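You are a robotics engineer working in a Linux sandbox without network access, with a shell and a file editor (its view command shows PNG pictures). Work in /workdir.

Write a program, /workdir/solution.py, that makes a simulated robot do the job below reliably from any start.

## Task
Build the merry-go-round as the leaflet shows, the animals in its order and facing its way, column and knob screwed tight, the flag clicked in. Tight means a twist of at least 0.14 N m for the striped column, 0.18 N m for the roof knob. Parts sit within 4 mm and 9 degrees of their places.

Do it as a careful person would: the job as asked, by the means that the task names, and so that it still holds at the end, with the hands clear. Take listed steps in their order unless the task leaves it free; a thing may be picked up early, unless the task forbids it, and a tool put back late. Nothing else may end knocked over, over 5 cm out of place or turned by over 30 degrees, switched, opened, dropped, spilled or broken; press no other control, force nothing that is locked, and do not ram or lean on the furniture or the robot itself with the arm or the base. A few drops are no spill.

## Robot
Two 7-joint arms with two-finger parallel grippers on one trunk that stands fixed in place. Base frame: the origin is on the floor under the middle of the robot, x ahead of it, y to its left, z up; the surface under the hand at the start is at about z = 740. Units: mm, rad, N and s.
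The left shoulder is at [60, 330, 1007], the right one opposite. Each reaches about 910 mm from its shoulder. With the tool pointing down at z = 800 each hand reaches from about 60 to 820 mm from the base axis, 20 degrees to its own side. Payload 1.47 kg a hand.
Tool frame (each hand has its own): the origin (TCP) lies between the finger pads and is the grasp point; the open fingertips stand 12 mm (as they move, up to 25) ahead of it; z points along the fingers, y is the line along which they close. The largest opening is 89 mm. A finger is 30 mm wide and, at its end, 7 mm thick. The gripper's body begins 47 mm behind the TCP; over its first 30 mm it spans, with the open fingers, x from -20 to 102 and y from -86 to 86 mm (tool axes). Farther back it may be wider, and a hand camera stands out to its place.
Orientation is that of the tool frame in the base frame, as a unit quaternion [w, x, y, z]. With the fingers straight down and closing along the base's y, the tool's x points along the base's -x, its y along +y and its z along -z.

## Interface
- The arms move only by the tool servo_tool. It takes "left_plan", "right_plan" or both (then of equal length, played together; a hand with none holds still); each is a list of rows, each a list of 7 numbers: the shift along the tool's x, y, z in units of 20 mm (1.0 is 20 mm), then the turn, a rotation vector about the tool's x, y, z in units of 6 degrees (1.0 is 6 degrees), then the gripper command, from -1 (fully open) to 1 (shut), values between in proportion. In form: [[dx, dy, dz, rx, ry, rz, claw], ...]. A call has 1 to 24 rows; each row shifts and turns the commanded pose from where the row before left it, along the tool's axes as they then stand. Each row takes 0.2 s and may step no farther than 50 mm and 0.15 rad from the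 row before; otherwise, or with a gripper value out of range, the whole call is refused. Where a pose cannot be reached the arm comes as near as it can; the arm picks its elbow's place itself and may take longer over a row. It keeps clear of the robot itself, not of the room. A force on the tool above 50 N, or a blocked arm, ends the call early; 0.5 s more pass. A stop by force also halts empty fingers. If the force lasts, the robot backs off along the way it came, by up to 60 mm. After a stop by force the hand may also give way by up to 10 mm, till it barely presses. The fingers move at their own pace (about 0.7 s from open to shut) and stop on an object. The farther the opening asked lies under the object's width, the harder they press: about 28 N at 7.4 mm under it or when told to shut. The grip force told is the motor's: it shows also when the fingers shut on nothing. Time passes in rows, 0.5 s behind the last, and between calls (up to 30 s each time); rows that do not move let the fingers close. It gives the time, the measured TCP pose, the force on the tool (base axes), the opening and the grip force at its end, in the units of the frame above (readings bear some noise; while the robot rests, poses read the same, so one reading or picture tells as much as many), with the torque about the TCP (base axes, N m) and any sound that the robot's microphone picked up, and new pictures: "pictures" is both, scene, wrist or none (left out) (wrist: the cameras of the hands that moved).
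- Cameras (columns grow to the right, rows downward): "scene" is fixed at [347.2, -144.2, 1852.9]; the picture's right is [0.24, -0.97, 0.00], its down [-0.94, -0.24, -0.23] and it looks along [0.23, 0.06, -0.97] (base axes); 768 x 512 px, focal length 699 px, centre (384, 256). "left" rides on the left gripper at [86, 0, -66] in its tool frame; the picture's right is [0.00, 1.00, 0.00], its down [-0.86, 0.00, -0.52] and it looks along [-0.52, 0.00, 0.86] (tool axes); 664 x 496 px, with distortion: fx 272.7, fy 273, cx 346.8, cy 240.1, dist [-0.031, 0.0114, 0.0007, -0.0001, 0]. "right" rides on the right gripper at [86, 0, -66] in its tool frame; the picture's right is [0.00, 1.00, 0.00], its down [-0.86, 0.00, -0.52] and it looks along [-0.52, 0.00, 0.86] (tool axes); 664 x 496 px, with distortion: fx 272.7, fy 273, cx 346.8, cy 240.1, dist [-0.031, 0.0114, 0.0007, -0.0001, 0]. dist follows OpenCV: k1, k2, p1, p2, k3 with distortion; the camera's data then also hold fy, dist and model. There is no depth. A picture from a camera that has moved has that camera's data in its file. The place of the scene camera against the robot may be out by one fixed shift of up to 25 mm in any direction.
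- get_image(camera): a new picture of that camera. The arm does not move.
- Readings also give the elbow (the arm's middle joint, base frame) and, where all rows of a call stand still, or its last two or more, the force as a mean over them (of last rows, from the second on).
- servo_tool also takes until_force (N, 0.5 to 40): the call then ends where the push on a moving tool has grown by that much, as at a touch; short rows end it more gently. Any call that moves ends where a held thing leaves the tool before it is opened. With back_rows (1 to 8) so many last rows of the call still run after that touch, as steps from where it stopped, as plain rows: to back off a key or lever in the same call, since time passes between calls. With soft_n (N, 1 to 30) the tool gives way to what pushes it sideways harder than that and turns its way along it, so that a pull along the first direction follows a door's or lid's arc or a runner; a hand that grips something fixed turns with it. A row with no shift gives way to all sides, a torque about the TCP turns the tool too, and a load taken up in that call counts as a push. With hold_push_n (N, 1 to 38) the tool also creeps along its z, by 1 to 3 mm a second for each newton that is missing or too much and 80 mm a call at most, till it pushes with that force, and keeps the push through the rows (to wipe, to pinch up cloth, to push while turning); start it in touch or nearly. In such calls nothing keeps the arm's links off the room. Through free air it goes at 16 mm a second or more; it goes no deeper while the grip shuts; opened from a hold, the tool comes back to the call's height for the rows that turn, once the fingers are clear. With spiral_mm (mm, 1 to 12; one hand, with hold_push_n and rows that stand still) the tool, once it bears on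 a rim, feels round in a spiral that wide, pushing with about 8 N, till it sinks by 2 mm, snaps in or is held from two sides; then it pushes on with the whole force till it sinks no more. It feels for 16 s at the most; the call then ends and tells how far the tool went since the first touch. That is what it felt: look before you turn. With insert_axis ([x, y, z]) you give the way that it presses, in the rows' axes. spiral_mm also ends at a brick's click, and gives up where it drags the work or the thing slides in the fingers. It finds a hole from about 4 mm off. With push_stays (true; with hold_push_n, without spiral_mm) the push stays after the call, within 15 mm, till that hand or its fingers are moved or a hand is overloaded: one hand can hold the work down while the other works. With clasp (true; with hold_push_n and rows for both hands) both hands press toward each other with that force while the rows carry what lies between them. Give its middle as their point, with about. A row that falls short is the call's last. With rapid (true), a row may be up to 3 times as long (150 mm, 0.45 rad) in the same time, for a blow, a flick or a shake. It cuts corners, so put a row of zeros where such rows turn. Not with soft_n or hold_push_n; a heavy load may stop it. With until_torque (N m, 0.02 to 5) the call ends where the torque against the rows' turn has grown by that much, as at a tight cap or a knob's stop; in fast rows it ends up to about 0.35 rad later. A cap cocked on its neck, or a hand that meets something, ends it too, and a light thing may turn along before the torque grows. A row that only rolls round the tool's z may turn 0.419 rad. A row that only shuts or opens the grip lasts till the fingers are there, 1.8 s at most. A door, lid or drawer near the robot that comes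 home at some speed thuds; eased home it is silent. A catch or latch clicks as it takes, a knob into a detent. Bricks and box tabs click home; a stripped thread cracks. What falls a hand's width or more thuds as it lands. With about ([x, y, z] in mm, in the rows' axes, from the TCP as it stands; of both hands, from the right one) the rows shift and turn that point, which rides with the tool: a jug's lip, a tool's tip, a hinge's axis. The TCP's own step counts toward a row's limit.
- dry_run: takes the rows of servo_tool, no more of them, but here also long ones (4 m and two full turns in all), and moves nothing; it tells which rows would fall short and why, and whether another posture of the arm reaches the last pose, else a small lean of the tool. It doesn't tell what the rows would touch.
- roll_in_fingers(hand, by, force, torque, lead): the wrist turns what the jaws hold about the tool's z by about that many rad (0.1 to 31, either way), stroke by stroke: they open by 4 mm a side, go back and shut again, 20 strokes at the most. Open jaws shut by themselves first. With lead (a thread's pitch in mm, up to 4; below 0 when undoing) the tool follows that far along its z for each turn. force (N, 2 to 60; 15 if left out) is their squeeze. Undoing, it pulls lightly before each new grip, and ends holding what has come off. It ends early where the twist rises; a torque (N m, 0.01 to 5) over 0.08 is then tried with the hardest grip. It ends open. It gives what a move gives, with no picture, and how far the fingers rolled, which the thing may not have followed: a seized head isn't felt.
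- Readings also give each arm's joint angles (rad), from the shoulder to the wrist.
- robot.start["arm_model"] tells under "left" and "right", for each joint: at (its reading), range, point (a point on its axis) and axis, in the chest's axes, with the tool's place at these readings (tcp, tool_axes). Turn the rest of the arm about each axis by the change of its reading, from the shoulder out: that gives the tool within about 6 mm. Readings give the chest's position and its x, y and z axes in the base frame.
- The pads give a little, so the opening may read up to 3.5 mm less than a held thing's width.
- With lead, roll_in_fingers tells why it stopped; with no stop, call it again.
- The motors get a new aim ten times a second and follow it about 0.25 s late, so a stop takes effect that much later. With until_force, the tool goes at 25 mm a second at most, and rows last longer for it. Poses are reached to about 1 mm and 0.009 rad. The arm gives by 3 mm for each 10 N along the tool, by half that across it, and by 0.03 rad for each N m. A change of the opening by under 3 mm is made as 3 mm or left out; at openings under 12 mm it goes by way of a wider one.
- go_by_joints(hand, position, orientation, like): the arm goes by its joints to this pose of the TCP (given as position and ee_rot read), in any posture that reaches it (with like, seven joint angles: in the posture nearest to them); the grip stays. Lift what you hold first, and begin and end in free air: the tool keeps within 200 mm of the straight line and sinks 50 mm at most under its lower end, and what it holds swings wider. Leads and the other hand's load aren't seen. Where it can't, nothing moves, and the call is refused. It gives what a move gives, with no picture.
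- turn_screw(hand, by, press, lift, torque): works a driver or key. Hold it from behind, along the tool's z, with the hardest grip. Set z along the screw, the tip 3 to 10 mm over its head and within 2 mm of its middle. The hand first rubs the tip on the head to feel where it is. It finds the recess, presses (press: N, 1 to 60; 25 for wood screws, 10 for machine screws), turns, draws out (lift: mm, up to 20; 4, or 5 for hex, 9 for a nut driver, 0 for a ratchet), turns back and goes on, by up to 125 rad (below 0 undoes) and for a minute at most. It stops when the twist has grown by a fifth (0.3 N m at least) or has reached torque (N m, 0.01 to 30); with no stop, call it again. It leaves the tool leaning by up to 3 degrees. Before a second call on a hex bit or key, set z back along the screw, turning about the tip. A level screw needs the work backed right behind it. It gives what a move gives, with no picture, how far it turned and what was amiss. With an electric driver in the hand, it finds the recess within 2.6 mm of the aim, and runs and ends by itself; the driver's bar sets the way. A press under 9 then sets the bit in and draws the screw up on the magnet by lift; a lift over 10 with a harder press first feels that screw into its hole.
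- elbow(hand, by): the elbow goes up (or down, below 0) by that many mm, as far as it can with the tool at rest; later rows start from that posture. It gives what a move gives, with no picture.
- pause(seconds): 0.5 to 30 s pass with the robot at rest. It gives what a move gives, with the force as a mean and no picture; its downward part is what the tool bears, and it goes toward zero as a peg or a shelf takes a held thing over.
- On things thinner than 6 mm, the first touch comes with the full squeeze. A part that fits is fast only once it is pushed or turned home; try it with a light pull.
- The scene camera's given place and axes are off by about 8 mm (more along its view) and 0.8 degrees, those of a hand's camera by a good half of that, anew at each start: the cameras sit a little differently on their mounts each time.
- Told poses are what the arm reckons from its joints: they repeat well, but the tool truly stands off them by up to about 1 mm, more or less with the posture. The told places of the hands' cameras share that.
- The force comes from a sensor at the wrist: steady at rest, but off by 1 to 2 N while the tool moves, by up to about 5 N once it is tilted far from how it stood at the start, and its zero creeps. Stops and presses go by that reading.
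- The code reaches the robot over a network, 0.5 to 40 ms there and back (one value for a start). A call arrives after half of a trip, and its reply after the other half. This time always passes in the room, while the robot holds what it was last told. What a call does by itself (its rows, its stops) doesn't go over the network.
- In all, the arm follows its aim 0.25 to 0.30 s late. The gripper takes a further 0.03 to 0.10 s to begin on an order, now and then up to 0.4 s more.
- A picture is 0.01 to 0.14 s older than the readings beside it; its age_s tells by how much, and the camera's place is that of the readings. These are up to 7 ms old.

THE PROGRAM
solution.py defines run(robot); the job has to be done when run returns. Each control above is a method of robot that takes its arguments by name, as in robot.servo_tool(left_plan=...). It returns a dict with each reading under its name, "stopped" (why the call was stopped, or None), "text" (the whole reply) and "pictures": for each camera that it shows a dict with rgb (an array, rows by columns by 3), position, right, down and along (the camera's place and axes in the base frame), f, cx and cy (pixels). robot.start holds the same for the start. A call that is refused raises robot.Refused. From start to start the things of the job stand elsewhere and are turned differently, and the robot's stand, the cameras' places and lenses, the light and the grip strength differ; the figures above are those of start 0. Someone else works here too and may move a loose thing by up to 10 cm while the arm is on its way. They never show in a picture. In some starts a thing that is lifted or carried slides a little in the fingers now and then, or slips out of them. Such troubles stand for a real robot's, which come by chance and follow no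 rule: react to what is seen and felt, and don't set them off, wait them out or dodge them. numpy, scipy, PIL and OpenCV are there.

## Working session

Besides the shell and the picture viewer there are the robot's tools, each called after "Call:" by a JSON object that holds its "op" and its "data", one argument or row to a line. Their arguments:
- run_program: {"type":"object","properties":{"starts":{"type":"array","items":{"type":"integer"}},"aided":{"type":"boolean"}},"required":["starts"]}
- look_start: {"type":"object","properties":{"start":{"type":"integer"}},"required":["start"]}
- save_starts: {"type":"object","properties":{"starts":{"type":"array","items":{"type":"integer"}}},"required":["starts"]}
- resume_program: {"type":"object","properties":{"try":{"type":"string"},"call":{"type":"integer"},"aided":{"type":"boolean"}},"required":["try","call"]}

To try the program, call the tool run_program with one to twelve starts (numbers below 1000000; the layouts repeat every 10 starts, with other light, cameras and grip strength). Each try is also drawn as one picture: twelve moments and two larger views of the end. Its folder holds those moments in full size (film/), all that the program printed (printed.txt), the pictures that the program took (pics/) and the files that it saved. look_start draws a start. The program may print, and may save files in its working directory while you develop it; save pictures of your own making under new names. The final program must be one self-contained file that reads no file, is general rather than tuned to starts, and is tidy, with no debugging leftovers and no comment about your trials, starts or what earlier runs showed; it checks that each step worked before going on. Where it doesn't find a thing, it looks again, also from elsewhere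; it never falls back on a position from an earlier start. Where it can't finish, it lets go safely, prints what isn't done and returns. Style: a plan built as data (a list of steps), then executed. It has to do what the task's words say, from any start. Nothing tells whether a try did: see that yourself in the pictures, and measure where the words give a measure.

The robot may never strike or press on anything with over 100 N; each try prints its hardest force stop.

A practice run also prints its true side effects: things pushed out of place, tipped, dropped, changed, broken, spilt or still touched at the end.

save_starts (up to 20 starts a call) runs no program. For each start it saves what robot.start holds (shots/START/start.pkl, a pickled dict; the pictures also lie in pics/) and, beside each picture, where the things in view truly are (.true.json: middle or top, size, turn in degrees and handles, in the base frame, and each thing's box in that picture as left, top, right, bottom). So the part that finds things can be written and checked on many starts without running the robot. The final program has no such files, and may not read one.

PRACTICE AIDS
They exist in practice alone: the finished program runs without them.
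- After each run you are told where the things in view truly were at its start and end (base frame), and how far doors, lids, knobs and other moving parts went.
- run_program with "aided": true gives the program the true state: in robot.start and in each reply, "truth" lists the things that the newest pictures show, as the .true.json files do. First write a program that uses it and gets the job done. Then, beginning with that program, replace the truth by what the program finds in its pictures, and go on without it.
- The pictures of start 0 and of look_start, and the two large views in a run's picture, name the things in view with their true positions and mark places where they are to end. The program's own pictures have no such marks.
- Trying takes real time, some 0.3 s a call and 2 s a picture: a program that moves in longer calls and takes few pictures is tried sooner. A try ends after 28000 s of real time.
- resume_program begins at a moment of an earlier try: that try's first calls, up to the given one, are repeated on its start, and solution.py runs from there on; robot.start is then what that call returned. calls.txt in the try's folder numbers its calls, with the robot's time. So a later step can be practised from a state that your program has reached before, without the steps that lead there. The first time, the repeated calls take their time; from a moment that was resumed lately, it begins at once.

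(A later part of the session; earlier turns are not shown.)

```bash
cd /workdir && ls && wc -l dev/*
```

```text
dev
dev_031
dev_034
dev_035
dev_036
dev_040
dev_041
dev_042
pics
runs
shots
solution.py
start0
tmp
    98 dev/10_geometry.py
    72 dev/20_mesh.py
    79 dev/25_shapes.py
    39 dev/30_gripper.py
   185 dev/40_arm.py
   208 dev/45_parts.py
   215 dev/50_views.py
    99 dev/55_fit.py
   196 dev/60_find.py
   102 dev/65_space.py
   180 dev/70_table.py
    84 dev/75_choose.py
   673 dev/80_builder.py
    62 dev/90_plan.py
    21 dev/animals.txt
    12 dev/b.sh
    10 dev/dbg.py
    84 dev/lib0.py
    53 dev/lib1.py
   135 dev/trace.py
     3 dev/x.sh
     3 dev/y.sh
  2613 total
```

```bash
cd /workdir && cat dev/80_builder.py
```

```text
# ---------------------------------------------------------------------------------------------------- getting about

CAMERA = np.array([86.0, 0.0, -66.0])       # in the tool frame
STATIONS = [  # rounds of places to look from: x, y and the heading, all toward the arm's own side, and the tilt
    [(330, 170, 0, 30), (560, 170, 0, 30), (560, 430, 10, 30), (330, 430, 20, 30)],
    [(450, 520, 50, 25), (660, 330, 0, 20), (640, 120, -25, 30), (400, 60, -50, 25), (380, 300, 0, 0)],
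]


class Scout:
    """Moves the arms through free air, and finds out with their cameras where things are."""

    def __init__(self, robot, names):
        self.arms = [Arm(robot, 'right'), Arm(robot, 'left')]
        self.table = Table(names)

    def other(self, arm):
        return self.arms[arm is self.arms[0]]

    def space(self, arm, *without):
        other = self.other(arm)
        hand = apply(other.tool, np.vstack([box_corners(box) for box in hand_boxes(other.gap)]))
        return Space([hand, *self.table.clouds(arm.load, *without)])

    def glide(self, arm, goal):
        """Takes the hand to the goal by the first route that the arm can follow; tells whether there is one."""
        carry = sorted({self.table.headroom(arm.load, line(arm.aim, goal)), OVER_ALL}) if arm.load else []
        legs = next((legs for legs in routes(arm, goal, self.space(arm), carry) if arm.can_follow(sum(legs, []))), [])
        for leg in legs:
            if not arm.follow(leg + leg[-1:]):
                if 'force' in str(arm.reply['stopped']):
                    raise Trouble(f'the {arm.side} hand met something on its way')
                return False
            arm.raise_elbow()
        return bool(legs)

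    def travel(self, arm, goal):
        """Takes the hand to the goal; if need be by way of its easiest posture, taken high over everything."""
        if self.glide(arm, goal):
            return
        top = max([TABLE_Z + 130] + [apply(part.pose, part.shape.corners)[:, 2].max() for part in self.table.toy])
        for floor in (FLOORS[0], top + 70):
            ways = [line(arm.aim, T) for T in ways_up(arm, arm.aim, floor, self.space(arm))]
            arm.follow(next((way for way in ways if arm.can_follow(way)), ways[0] if ways else []))
        if underside(arm, arm.tool) < top + 45:
            raise Trouble(f'the {arm.side} hand cannot get clear')
        arm.swing(shifted(arm.home, Z * max(0, top + 70 - underside(arm, arm.home))))
        if not self.glide(arm, goal):
            raise Trouble(f'the {arm.side} hand has no free way')

    def visit(self, arm, goal):
        """A picture from there, in a list that is empty if the hand cannot get there."""
        if arm.joints.solve([goal])[1][0] > 6 or self.space(arm).room(arm, [goal]) < 20:
            return []
        try:
            self.travel(arm, goal)
        except Dropped:
            raise
        except Trouble:
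            return []
        return [arm.look()]

    def park(self, arm):
        """Takes the arm out of the way, and back into its easiest posture."""
        if apart(arm.aim, arm.home)[0] > 10:
            self.travel(arm, arm.home)
            arm.set_gap(FULL_GAP)
        if np.abs(arm.read('joint angles') - arm.joints.solve([arm.home])[0][0]).max() > 0.6:
            arm.swing(arm.home)

    def scan(self, arm, stations):
        self.park(self.other(arm))
        views = []
        for x, y, facing, tilt in stations:
            facing = rad(facing) * arm.outward
            views += self.visit(arm, pose((x, y * arm.outward, 1085), hand_rotation(facing, rad(tilt), facing)))
        return views

    def regard(self, arm, point, facing, tilt, toward, distance):
        """Looks at a point; the angles are in degrees, and the headings count from the way to it from the shoulder."""
        ahead = heading(point - arm.joints.shoulder)
        R = hand_rotation(ahead + rad(facing), rad(tilt), ahead + rad(toward))
        return self.visit(arm, pose(point - R @ (CAMERA + distance * unit((-0.3, 0, 1))), R))

    def calibrate_camera(self, arm):
        """Calibrates on the big round parts; returns the pictures taken for that."""
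        marks, views, sightings = [self.table[name] for name in ('base', 'platform', 'roof')], [], []
        for stations in STATIONS:
            views += self.scan(arm, stations)
            sightings = [sighting for part in marks for sighting in sight(views, part)]
            if any(part is marks[0] for _, part, _ in sightings):
                break
        else:
            raise Trouble('the base is nowhere to be seen')
        calibrate(arm, sightings)
        more = [view for angles in ((-100, 20, 0, 290), (0, 15, 0, 270), (100, 20, 0, 290), (60, 45, 60, 330),
                                    (-60, 45, -60, 330)) for view in self.regard(arm, marks[0].middle, *angles)]
        arm.mount = np.eye(4)
        calibrate(arm, sightings + [sighting for part in marks for sighting in sight(more, part)])
        self.park(arm)
        return views + [arm.look()], more

    def survey(self):
        table, (wide, near) = self.table, zip(*(self.calibrate_camera(arm) for arm in self.arms[::-1]))
        views = sum(wide, [])
        table['base'].built = True
        table['leaflet'].pose = find_leaflet(views, table['leaflet'])[0]
        table.discover(views)
        table.discover(sum(near, []))
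        for part in table.missing:
            if part.pose is None and part.name != 'holder':
                self.seek(part)

    def look_round(self, spot, distance):
        """Pictures of a spot from up to three sides."""
        arm = min(self.arms, key=lambda arm: norm(arm.joints.shoulder - spot))
        self.park(self.other(arm))
        angles = ((0, 20, 0), (50, 35, 0), (-50, 35, 0), (0, -15, 0), (110, 25, 0), (-110, 25, 0),
                  (0, 45, 30), (30, 55, 60), (-30, 55, 60), (0, 55, 150), (0, -40, 0))
        return list(itertools.islice((view for facing, tilt, more in angles
                                      for view in self.regard(arm, spot, facing, tilt, facing, distance + more)), 3))

    def look_about(self, spot):
        """Sets of pictures: round the spot if there is one, then of all the table."""
        if spot is not None:
            yield self.look_round(spot, 300)
        for stations, arm in itertools.product(STATIONS[::-1], self.arms):
            yield self.scan(arm, stations)

    def seek(self, part):
        """Looks for a part from one place after another, and makes out from close by how it lies."""
        part.pose = None
        for views in self.look_about(part.lost_at):
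            self.table.discover(views)
            views = [] if part.pose is None else self.look_round(part.middle, 170 + part.shape.radius)
            if self.table.examine(views, part):
                part.lost_at = None
                return self.table.check_neighbours(views, part)

    def whereabouts(self, name):
        """The loose parts of that name whose places are known, after a search for those that were lost."""
        parts = self.table.all(name, built=False)
        for part in parts:
            if part.pose is None or part.lost_at is not None:
                self.seek(part)
        if all(part.pose is None for part in parts):
            raise Trouble(f'the {name} is nowhere to be seen')
        return [part for part in parts if part.pose is not None]

    def inspect(self, arm, part):
        """Measures a part of the toy from above with this arm's camera; tells how well the picture bears it out."""
        self.park(self.other(arm))
        point = apply(part.pose, part.heart)
        for angles in ((0, 25, 0, 230), (40, 35, 40, 260), (-40, 35, -40, 260), (0, 45, 0, 320)):
            for view in self.regard(arm, point, *angles):
                if self.table.track_toy(view):
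                    return self.table.track_upright(view, part)
        raise Trouble('the toy is not where it was')

    def confirm(self, arm, part):
        """Checks in pictures that the part has stayed in its place."""
        view = arm.look()
        self.table.track_toy(view)
        if self.table.track_upright(view, part) > FOUND or self.inspect(arm, part) > FOUND:
            return
        views, place, slot = self.look_round(part.middle, 250), part.pose, part.slot
        score = search(views, part, place, self.table.parts, 2, present=True)[1]
        if score < FOUND:
            part.lose()
            self.table.discover(views)
            if score < SEEN - 0.05 if part.pose is None else norm(part.middle - apply(place, part.heart)) > 5:
                raise Trouble(f'the {part.name} is not in its place')
            part.built, part.pose, part.slot, part.lost_at = True, place, slot, None


# ---------------------------------------------------------------------------------------------------- handling parts

def clicked(sounds):
    """Whether something has clicked home, and not popped out since."""
    return re.findall('snap|click|pop', ' '.join(sounds))[-1:] in (['snap'], ['click'])


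def pecks(spacing):
    """Offsets in rings round the aim, for feeling where a part goes in."""
    grid = [spacing * (a * level(0) + b * level(math.pi / 3)) for a in range(-2, 3) for b in range(-2, 3) if abs(a + b) < 3]
    return sorted(grid, key=lambda offset: (round(norm(offset) / spacing), heading(offset)))


class Handler(Scout):
    """Picks parts up, and puts them where they belong."""

    def approach(self, arm, part, grip):
        """Brings the open hand round the part, measuring the part on the way."""
        self.park(self.other(arm))
        arm.opening = grip.opening
        self.travel(arm, backed(part.pose @ grip.pick, HOVER))
        for distance in (30, 0):
            before, view = part.pose, arm.look()
            if part.built:
                self.table.track_toy(view)
                self.table.track_upright(view, part)
            else:
                if not self.table.relocate(view, part):
                    part.lose()
                self.table.review(view, part)
            if part.pose is None or norm(part.middle - apply(before, part.heart)) > 15 or apart(before, part.pose)[1] > 0.3:
                raise Moved(f'the {part.name} has been moved')
            goal = part.pose @ grip.pick
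            way = [backed(goal, distance + 25), backed(goal, distance)]
            if min(self.space(arm).hand_room(T, grip.opening) for T in way + [goal]) < TIGHT - 1.5:
                raise Moved(f'there is no room beside the {part.name}')
            arm.go(line(arm.aim, way[0]) + line(way[0], way[1], 12 if distance else 4), until_force=8)
        arm.correct(goal)

    def pick(self, arm, part, grip):
        self.approach(arm, part, grip)
        arm.set_gap(0)
        if abs(arm.gap - grip.width) > 3.5 if grip.final else not 6 < arm.gap < grip.opening - 5:
            arm.set_gap(grip.opening)
            raise Trouble(f'the fingers did not get hold of the {part.name}')
        hold = inv(arm.tool) @ part.pose
        hold = turned(hold, turn_between((hold @ grip.tool)[:3, 1], Y), apply(hold, grip.point))
        arm.load, arm.grip, arm.hold = part, replace(grip, width=arm.gap), shifted(hold, -Y * apply(hold, grip.point)[1])
        arm.taken_from, arm.sounds = part.pose, []
        self.lift(arm)

    def lift(self, arm):
        """Lifts the load till it is clear of what it stood in or on; sideways first if something hangs over it."""
        space, start, part = self.space(arm), arm.aim, arm.load
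        rise = next((rise for rise in (25, 40, 60, 80) if space.part_room(part, shifted(part.pose, Z * (rise - 10))) > 6), 25)
        back = -start[:3, 2] / max(-start[2, 2], 0.5) * (1, 1, 0)
        asides = [0 * X] + [length * level(k * math.pi / 4) for length in (15, 35) for k in range(8) if not part.racked]
        ways = [[shifted(start, aside + slant * height + Z * height) for height in (3, rise / 2, rise, max(rise, 60))]
                for aside in asides for slant in (0 * X, back * (not part.racked))]
        ways = [way for way in ways if min(space.hand_room(T, arm.gap) for T in way) > TIGHT - 1.5] or ways[1:2]
        rooms = [min(space.part_room(part, T @ arm.hold) for T in line(start, way[0], 6) + way) for way in ways]
        way = ways[np.argmax(rooms) if rooms[0] < 3 < max(rooms) else 0]
        arm.go(line(start, shifted(start, Z * 3), 1.5) + line(shifted(start, Z * 3), way[0], 8) + way[1:3])

    def lookout(self, view, site):
        """A pose near the site from which the camera sees it past the hand and its load (None if there is none)."""
        arm, space = view.arm, self.space(view.arm)
        R, target = (site.pose @ inv(arm.hold))[:3, :3], apply(site.pose, Z * site.travel)
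        ball, options = 16 * np.vstack([np.eye(3), -np.eye(3)]), []
        for distance, pitch, side in itertools.product(range(140, 350, 30), (0.5, 0.3, 0.8, 0.1), (0, 0.25, -0.25)):
            spot = CAMERA + distance * unit((-pitch, side, 1))
            probes, T = apply(view.tool, spot + ball), pose(target - R @ spot, R)
            if (view.shows(probes).all()
                    and not hidden(arm.load.shape, arm.load.pose, view.eye[:3, 3], probes).any()
                    and not any(hidden(part.shape, part.pose, apply(T, CAMERA), target[None] + Z * 15)[0]
                                for part in self.table.toy if part is not site.host)):
                options.append(T)
        strains = arm.joints.solve(options)[1] if options else []
        return next((T for limit in (1.5, 6) for T, strain in zip(options, strains)
                     if strain < limit and space.room(arm, [T]) > 18 and list(ways_up(arm, T, FLOORS[1], space))), None)

    def line_up(self, arm, site):
        """Brings the load over its site, after measuring both."""
        table, view = self.table, arm.look()
        table.track_load(view)
        lookout = self.lookout(view, site) if site.host and not arm.load.broad else None
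        if lookout is not None:
            self.travel(arm, lookout)
            view = arm.look()
            table.track_load(view)
            if not table.track_toy(view):
                self.inspect(arm, site.host)
            elif 0 < table.track_upright(view, site.host) < SEEN - 0.15 and site.host.name == 'pole':
                self.confirm(arm, site.host)
        for _ in range(3):
            self.travel(arm, shifted(site.pose, Z * (site.travel + CLEAR)) @ inv(arm.hold))
            before = site.pose
            if site.host and lookout is None:
                table.track_toy(self.other(arm).look(), ignore=7)
            if table.track_load(arm.look())[0] + apart(before, site.pose)[0] < 6:
                return

    def sink(self, arm, site, bottom):
        """Lowers the load to that height over its seat, giving way where it is pushed aside; tells whether it got there."""
        free = arm.read('contact_force')
        for _ in range(5):
            left = site.height(arm.load) - bottom
            if left < 12 or arm.shift(-Z * (left - 5), 3, until_force=6):
< truncated lines 284-391 >
...        try:
                if choice.cost > bearable and self.make_handy(parts[0], choice.cost):
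                    bearable = 1e3
                elif choice.cost == math.inf:
                    break
                elif choice.spin:
                    self.spin(rad(np.clip(choice.spin, -90, 90)))
                else:
                    self.failures.append((choice.arm, choice.grip.name))
                    if choice.part.broad:
                        self.inspect(choice.arm, choice.site.host)
                    self.pick(choice.arm, choice.part, choice.grip)
                    return choice
            except Moved:
                self.failures.clear()
        raise Trouble(f'the {step.part} cannot be picked up')

    def free_spot(self, part, side):
        """A place for the part on the left (1) or right (-1) of the table, with room round it and in easy reach."""
        spots = np.array(list(itertools.product(range(380, 661, 20), side * np.arange(0, 481, 20))), float)
        room = cKDTree(np.vstack(self.table.clouds(part))[:, :2]).query(spots)[0] - part.shape.radius
        room = np.minimum(room, np.linalg.norm(spots - self.table['base'].middle[:2], axis=1) - 190)
        return spots[np.argmax(np.minimum(room, 60) - np.linalg.norm(spots - (450, 0), axis=1) / 10 - 1e3 * (room < 25))]

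    def stopovers(self, part, stance, side):
        """Poses for the part on a free spot, turned this way and that."""
        spot = self.free_spot(part, side)
        return [Site(None, part.moved(stance, spot, rad(yaw))) for yaw in range(0, 360, 45)]

    def relay(self, part, stance, cost, onward=None):
        """Sets the part down in a stance where it costs less than that to take it, either for fitting it or for bringing
        it into the onward stance; tells whether it could."""
        best, stand_in, takes = Choice(cost - 2), Part(part.name), grips_on([part], final=False)
        for side in sorted((1, -1), key=lambda side: -side * part.middle[1]):
            ends = self.stopovers(part, onward, side) if onward is not None else None
            for spot in self.stopovers(part, stance, side):
                stand_in.pose, choice = spot.pose, self.best(takes, [spot])
                if choice.cost < math.inf:
                    choice.cost = choice.cost / 3 + self.best(grips_on([stand_in], not ends), ends or [spot]).cost
                best = min(best, choice, key=lambda choice: choice.cost)
            if best.arm:
                self.failures.append((best.arm, best.grip.name))
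                self.pick(best.arm, part, best.grip)
                self.set_down(best.arm, best.site)
                self.failures.pop()
                return True
        return False

    def escapes(self, part, space):
        """Straight ways along the table that take a part out into free room, the most promising first."""
        cloud, spot = apply(part.pose, part.shape.cloud), self.free_spot(part, np.sign(part.middle[1]))
        outline, (low, high) = cloud[ConvexHull(cloud[:, :2]).vertices, :2], np.percentile(cloud[:, 2], (0, 100)) + 3
        things = space.points[(space.points[:, 2] < high) & (np.linalg.norm(space.points - part.middle, axis=1) < 350)]
        limits = np.where(things[:, 2] < low, math.inf, np.maximum(depths(outline, things) + 1, -6))
        rolls = part.kind.period == ROUND and abs(part.pose[2, 2]) < 0.5
        angles, ways = [angle for angle in range(0, 360, 9) if not rolls or angle % 180 in (0, 9, 18, 162, 171)], []
        for length, angle in itertools.product(range(40, 201, 20), angles):
            way = length * level(heading(part.pose[:, 2]) + rad(angle))
            room = -depths(outline + way[:2], things).max(initial=-50)
            gain = norm(part.middle[:2] - spot) - norm(part.middle[:2] + way[:2] - spot)
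            if room > 8 and gain > -60 and (depths(np.vstack([outline, outline + way[:2]]), things) < limits).all():
                ways.append((4 * room + gain - length / 3, angle, way))
        ways.sort(key=lambda option: -option[0])
        return [way for k, (_, angle, way) in enumerate(ways) if sum(other[1] == angle for other in ways[:k]) % 4 == 0]

    def best_clutch(self, part):
        """The best choice for carrying a part to a free spot in a rough grip."""
        spots = self.stopovers(part, part.resting(part.pose[2, :3]), np.sign(part.middle[1]))
        return self.best(grips_on([part], False, part.clutches()), spots[::2])

    def drags(self, part):
        """Choices for dragging a part under the fingertips; their costs count how hard it is to take afterward."""
        start, space = part.pose, Space(self.table.clouds(part))
        takes = grips_on([part], False, part.presses(space))
        for way in self.escapes(part, space)[:12]:
            poses = line(start, shifted(start, way), 10)
            choice = self.best(takes, [Site(None, poses[-1])])
            if choice.arm and min(space.hand_room(T @ choice.grip.pick, 0) for T in poses) > TIGHT:
                part.pose = poses[-1]
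                choice.cost = choice.cost / 2 + min(self.best_clutch(part).cost, 15)
                part.pose = start
                yield choice

    def drag(self, arm, part, press, way):
        self.approach(arm, part, press)
        if not arm.shift(-Z * 12, 0.8, until_force=3) and arm.shift(-Z * 2.5):
            arm.shift(way, 6, until_force=12)
        arm.shift(Z * 8, 2)
        self.let_go(arm)
        part.pose = shifted(part.pose, way)

    def haul(self, part):
        """Gets a part out into free room, carried or dragged; tells whether a hand could get at it."""
        choice = min([self.best_clutch(part), *itertools.islice(self.drags(part), 5)], key=lambda choice: choice.cost)
        if not choice.arm:
            return False
        self.failures.append((choice.arm, choice.grip.name))
        if choice.grip.width:
            self.pick(choice.arm, part, choice.grip)
            self.set_down(choice.arm, choice.site)
        else:
            self.drag(choice.arm, part, choice.grip, choice.site.pose[:3, 3] - part.pose[:3, 3])
        part.lose()
        return True

    def make_handy(self, part, cost):
        """Moves a part that is awkward to take, or turns over one that has fallen; tells whether it did anything."""
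        kind = part.kind
        handy = part.resting(max(kind.falls if kind.lift else kind.rests, key=lambda up: part.pose[2, :3] @ up))
        if self.relay(part, handy, cost):
            return True
        stances = [part.pose, *(part.resting(up) for up in kind.falls)]
        return cost == math.inf and (any(self.relay(part, stance, cost, handy) for stance in stances) or self.haul(part))

    def clear_site(self):
        """Moves those of the last parts away that no hand could get at once the toy has grown."""
        table = self.table
        hull = np.vstack([table['base'].pose[:3, 3] + Z * height + SHAPES['roof'].cloud for height in range(45, 166, 20)])
        for part in (table[name] for name in ('crown ring', 'knob', 'flag')):
            if part.pose is not None and choose(self.arms, Space([hull, *table.clouds()]), grips_on([part], False),
                                                [Site(None, part.pose)], []).cost > 8:
                self.relay(part, part.pose, math.inf)

    def spin(self, angle):
        """Turns the platform by the top of a pole; if a pad can push it along, the fingers need not shut."""
        table, options, axis = self.table, [], self.table['platform'].pose[:3, 3]
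        for arm, pole, grip in itertools.product(self.arms, table.all('pole', built=True), POLE_PUSHERS):
            ends = [turned(pole.pose @ grip.tool, Z * angle * share, axis) for share in (0, 0.5, 1)]
            q, strain = arm.joints.solve([backed(ends[0], HOVER), *ends])
            if np.abs(np.diff(q[:, 6])).max() < 2 and strain.max() < math.inf:
                space = self.space(arm)
                room = min(space.hand_room(backed(ends[0], distance), grip.opening) for distance in (0, 30, 60))
                options.append((strain.max() + crowding(room) + grip.cost / 3 + 3 * (grip.name[1] % 180 != 0)
                                + 3 * self.failures.count((arm, grip.name)), arm, pole, grip))
        cost, arm, pole, grip = min(options, key=lambda option: option[0], default=(math.inf,) + (None,) * 3)
        if cost == math.inf:
            raise Trouble('no hand can turn the platform')
        self.failures.append((arm, grip.name))
        self.approach(arm, pole, grip)
        arm.set_gap(0 if grip.name[1] % 180 else 13)
        start, axis = arm.aim, table['platform'].pose[:3, 3]
        arm.follow([turned(start, Z * angle * share, axis) for share in np.minimum(np.linspace(0.05, 1.1, 22), 1)], until_force=12)
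        table.spin(wrap(heading(arm.tool[:3, 3] - axis) - heading(start[:3, 3] - axis)))
        self.let_go(arm)
        table.track_toy(arm.look())
        self.failures.pop()

    def fit(self, step):
        """Puts the step's part in its place; returns the arm, which is still round it, and the part."""
        choice = self.fetch(step)
        arm, part, site = choice.arm, choice.part, choice.site
        for last in (False, False, True):
            try:
                self.line_up(arm, site)
                self.enter(arm, site, step)
                self.lower(arm, site)
                break
            except Dropped:
                if norm((part.lost_at - apply(site.pose, part.heart))[:2]) > 8:
                    raise
                break                   # it fell right over its place, and may well be in it
            except Trouble:
                if last or not site.host.built:
                    raise
        part.built, part.slot, part.pose = True, site.slot, site.pose
        if step.part == 'pole':
            part.pose = site.host.pose @ hole(site.slot) @ pose(Z * step.seat)
        self.failures.clear()
        return arm, part

    def release(self, arm, part, step):
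        """All that a part needs which is held by its own weight."""
        self.let_go(arm)
        return arm

    def straddle(self, arm, part, ways):
        """Lets go of a part of the toy, and comes back to it from above with the hand that best can; returns its arm."""
        self.empty(arm)
        self.confirm(arm, part)
        choice = self.best([(part, grip) for grip in ways], [Site(None, part.pose)])
        if choice.cost == math.inf:
            raise Trouble(f'no hand can get over the {part.name}')
        self.failures.append((choice.arm, choice.grip.name))
        self.approach(choice.arm, part, choice.grip)
        return choice.arm

    def turn_tight(self, arm, part, step):
        """Turns what is between the fingers till it has run down its thread and is tight."""
        arm.load = None
        for _ in range(5):
            report = arm.do('roll_in_fingers', by=31, lead=PITCH, torque=TWIST)
            slip = re.search(r'at about ([\d.]+) N m', report)
            part.turns += float(re.search(r'fingers rolled: ([\d.]+)', report)[1]) / (2 * math.pi)
            if 'rose to the torque' in report or slip and float(slip[1]) > step.torque + 0.02:
                break
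        else:
            raise Trouble(f'the {part.name} does not come tight')
        arm.opening = arm.gap
        if part.turns * PITCH < step.thread / 2:
            arm.do('roll_in_fingers', by=-2 * math.pi * part.turns, lead=-PITCH)
            part.turns = 0.0
            raise Trouble(f'the {part.name} binds on its thread')
        part.pose = pose(apply(self.table[step.host].pose, Z * step.seat), part.pose[:3, :3])
        return self.release(arm, part, step)

    def screw_column(self, arm, column, step):
        """The fingers only just reach the column's body, with the palm right over the top of its rod."""
        arm = self.straddle(arm, column, COLUMN_TURNERS)
        if arm.shift(-Z * 16, 1, until_force=3):
            raise Trouble('the column is not standing on its stud')
        arm.shift(Z * 1.5)
        return self.turn_tight(arm, column, step)

    def screw_knob(self, arm, knob, step):
        if not arm.load:
            arm = self.straddle(arm, knob, [grip for grip in knob.kind.grips if grip.final])
        return self.turn_tight(arm, knob, step)

    def push_home(self, arm, depth):
        """Pushes down ever harder till a click is heard; tells whether one was."""
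        for force in (12, 22, 32, 39):
            if not clicked(arm.sounds):
                arm.shift(-Z * depth, depth / 23.5, until_force=force)
                arm.relax()
        return clicked(arm.sounds)

    def click_in(self, arm, flag, step):
        """Pushes the flag home while it is in the fingers, or else with their tips on its top."""
        if not (arm.load and self.push_home(arm, 28)):
            arm = self.straddle(arm, flag, FLAG_PRESSERS)
            arm.set_gap(0)
            home = self.push_home(arm, 22)
            arm.shift(Z * 15)
            if not home:
                raise Trouble('the flag does not click')
        return self.release(arm, flag, step)

    def empty(self, arm):
        """Frees the hand: a loose part is put back, or down on a free spot, before the fingers open."""
        part = arm.load
        if part and not part.built:
            spots = [part.moved(arm.taken_from, self.free_spot(part, side)) for side in (arm.outward, -arm.outward)]
            for T in [arm.taken_from, *spots]:
                try:
                    return self.set_down(arm, Site(None, T, 14.0 * (part.name == 'pole')))
                except Trouble:
                    if not arm.load:
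                        break
        if arm.load and not part.built:
            arm.shift(-Z * (underside(arm, arm.aim) - TABLE_Z), 5, until_force=4)
            part.lose()
        if arm.load or self.space(arm).room(arm, [arm.aim]) < 15:
            self.let_go(arm)

    @staticmethod
    def safely(action, *arguments):
        """Tells whether the action went through. Whatever ends it is told, and must not keep the hands from being freed."""
        try:
            action(*arguments)
        except Exception as trouble:
            print(f'{type(trouble).__name__}: {trouble}')
            return False
        return True

    def recover(self):
        for arm in self.arms:
            self.safely(self.empty, arm)

    def attempt(self, job):
        """Has one more try at what is left of a job."""
        job.tries += 1
        if not job.placed:
            (job.arm, job.part), job.fast, job.checked = self.fit(job.step), False, False
        if not job.fast:
            job.arm, job.fast = job.step.finish(self, job.arm, job.part, job.step), True
        self.confirm(job.arm, job.part)
        job.checked = True
        self.failures.clear()

    def stand_clear(self):
        self.recover()
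        for arm in self.arms:
            self.safely(self.park, arm)
```

```bash
cd /workdir && sed -n 280,395p dev/80_builder.py; cat dev/90_plan.py
```

```text
        free = arm.read('contact_force')
        for _ in range(5):
            left = site.height(arm.load) - bottom
            if left < 12 or arm.shift(-Z * (left - 5), 3, until_force=6):
                arm.shift(-Z * (site.height(arm.load) - bottom + 2), 1, until_force=4)
            if site.height(arm.load) < bottom + 2:
                return True
            arm.follow([shifted(arm.aim, -Z * 3)] * 2)
            push = arm.read('contact_force') - free
            blocked = push[2] > 3.3
            if blocked and norm(push[:2]) < 1.2:
                break
            arm.follow([shifted(arm.aim, np.r_[0.2 * push[:2].clip(-6, 6) + 0.6 * blocked * unit(push[:2]), 3.5 * blocked])] * 2)
        return False

    def starts_thread(self, arm):
        """Turns the load half round under a light push, and tries with a light pull whether a thread holds it."""
        axis, back = arm.load.pose[:3, 3], max(0.0, 0.5 - arm.read('joint angles')[6])
        arm.follow([turned(arm.aim, Z * angle, axis) for angle in np.linspace(0, back, 2 + int(back / 0.13))])
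        arm.follow([turned(arm.aim, -Z * angle, axis) for angle in np.linspace(0, 3, 23)], hold_push_n=4)
        arm.shift(Z * 1.2)
        return not arm.shift(Z * 13, 0.6, until_force=6.5)

    def enter(self, arm, site, step):
        """Feels round the site till the load goes in. Where the way in is too short to tell by, a thread has to."""
        for offset in pecks(1.2 * step.play):
            start = shifted(site.pose, Z * (site.travel + 5) + offset) @ inv(arm.hold)
            arm.go(line(arm.aim, start, 8))
            arm.correct(start)
            sunk = self.sink(arm, site, max(site.travel - 8, site.travel / 5))
            if self.starts_thread(arm) if site.travel < 4 else sunk:
                return
            arm.shift(Z * (site.travel + 5 - site.height(arm.load)), 2, until_force=7)
        arm.shift(Z * CLEAR, 4, until_force=7)
        raise Trouble(f'the {step.part} does not go in')

    def lower(self, arm, site):
        """Slides the load down to its seat. Where it jams, rocking the hand swivels it straight between the fingers."""
        for _ in range(3):
            if self.sink(arm, site, 0.5) or site.height(arm.load) < 7:
                return
            start, pivot = arm.aim, apply(arm.load.pose, Z * 15)
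            for lean in (0.12, -0.12, 0.07, -0.07, 0):
                arm.follow(line(arm.aim, turned(start, start[:3, 1] * lean, pivot), 2), until_force=10)

    def let_go(self, arm, opening=0.0):
        arm.load = None
        arm.relax()
        arm.set_gap(max(arm.gap + RELEASE, opening))
        arm.go(line(arm.aim, backed(arm.aim, 45), 10))

    def set_down(self, arm, site):
        part = arm.load
        self.line_up(arm, site)
        arm.go([shifted(site.pose @ inv(arm.hold), Z * (site.travel + 8))])
        self.lower(arm, site)
        self.let_go(arm, arm.grip.opening - 4)
        part.pose = site.pose


# ---------------------------------------------------------------------------------------------------- building

PITCH = 1.25                # of both threads
TWIST = 0.26                # N m; what they are tightened with
ROD_TOP, PALM = 152.6, 47.2
COLUMN_TURNERS = grips((0, 0, ROD_TOP - PALM + 9 - fingertip(32)), 32, 0, ALL_ROUND, (0,))
FLAG_PRESSERS = grips((0, 0, 68), 0, 0, ALL_ROUND, (0, 12, 24))
POLE_PUSHERS = grips((0, 0, 104), 10, 6, FOUR_SIDES, (0, 15, 30))


class Builder(Handler):
    """Carries out the steps of the plan."""

    def __init__(self, robot):
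        super().__init__(robot, ['leaflet', 'base', 'platform', 'roof', 'column', 'elephant', 'rabbit', 'lion', 'crown ring',
                                 'flag', 'bearing ring', 'pony', 'pole', 'pole', 'pole', 'pole', 'knob', 'holder'])
        self.failures = []      # the arms and grips with which something went wrong

    def sites(self, step):
        table, seat = self.table, pose(Z * (step.seat + step.thread))
        poles = table.all('pole', built=True)
        if step.part == 'pole':
            return [Site(table['platform'], hole(slot) @ turned(seat, Z * k * SQUARE, Z), step.travel, slot)
                    for slot in range(4) for k in range(4) if all(pole.slot != slot for pole in poles)]
        if step.host == 'pole':
            return [Site(pole, turned(seat, Z * SQUARE, Z), step.travel, pole.slot) for pole in poles
                    if not step.ahead or pole.slot == (table['pony'].slot + step.ahead) % 4]
        return [Site(table[step.host], turned(seat, Z * rad(yaw), Z), step.travel) for yaw in ALL_ROUND]

    def best(self, takes, sites):
        return choose(self.arms, Space(self.table.clouds()), takes, sites, self.failures)

    def arrange(self, takes, step):
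        """The best choice for a step, also counting on turns of the platform."""
        best = self.best(takes, self.sites(step))
        turnable = step.host in ('platform', 'pole') and self.table.all('pole', built=True)
        for angle in (45, -45, 90, -90, 135, -135, 180) if turnable else ():
            toll = 1.5 + abs(angle) / 150
            if best.cost > toll + 1.8:
                self.table.spin(rad(angle))
                choice = self.best(takes, self.sites(step))
                self.table.spin(-rad(angle))
                best = min(best, replace(choice, cost=choice.cost + toll, spin=angle), key=lambda choice: choice.cost)
        return best

    def fetch(self, step):
        """Gets the step's part into a hand that can fit it, turning the platform or moving the part first if need be."""
        bearable = 9
        for _ in range(8):
            parts = self.whereabouts(step.part)
            choice = self.arrange(grips_on(parts, final=True), step)
            try:
                if choice.cost > bearable and self.make_handy(parts[0], choice.cost):
                    bearable = 1e3
                elif choice.cost == math.inf:
                    break


# ---------------------------------------------------------------------------------------------------- the plan

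@dataclass
class Step:
    part: str
    host: str                   # the part that takes it
    seat: float                 # how high over the host's foot its own ends up
    travel: float               # how far it slides from where it enters ...
    thread: float = 0.0         # ... and how far it is then screwed
    torque: float = 0.0         # N m; the least that counts as tight
    play: float = 1.5           # how far off it may be and still go in
    ahead: int = 0              # for an animal, how many poles it rides ahead of the pony
    finish: Callable = Builder.release


TRIES = 7                                           # at each step
RIDERS = ('pony', 'elephant', 'rabbit', 'lion')     # the leaflet's order; they all face anticlockwise, seen from above

PLAN = [
    Step('bearing ring', 'base', seat=32, travel=43, play=3),
    Step('platform', 'base', seat=40, travel=35, play=3),
    Step('column', 'base', seat=75, travel=6.5, thread=5, torque=0.14, finish=Builder.screw_column),
    *(Step('pole', 'platform', seat=POLE_FOOT, travel=13.5) for _ in range(4)),
    *(Step(animal, 'pole', seat=26.5, travel=71, play=1, ahead=ahead) for ahead, animal in enumerate(RIDERS)),
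    Step('roof', 'column', seat=90, travel=63),
    Step('crown ring', 'column', seat=136, travel=17),
    Step('knob', 'column', seat=144, travel=2, thread=7, torque=0.18, play=1, finish=Builder.screw_knob),
    Step('flag', 'knob', seat=15, travel=11, play=2, finish=Builder.click_in),
]


@dataclass
class Job:
    """How far a step has got. If its part comes off again, it has to be done anew."""
    step: Step
    tries: int = 0
    arm: Arm = None
    part: Part = None
    fast: bool = False
    checked: bool = False

    @property
    def placed(self):
        return self.part is not None and self.part.built

    @property
    def done(self):
        return self.placed and self.checked


def run(robot):
    builder, jobs = Builder(robot), [Job(step) for step in PLAN]
    surveyed = any(builder.safely(builder.survey) for _ in range(2))
    if surveyed and not builder.safely(builder.clear_site):
        builder.recover()
    while (to_do := [job for job in jobs if not job.done]) and surveyed and to_do[0].tries < TRIES:
        if not builder.safely(builder.attempt, to_do[0]):
            builder.recover()
    builder.stand_clear()
    print('not done: ' + ', '.join(job.step.part for job in to_do) if to_do else 'the merry-go-round is built')
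```

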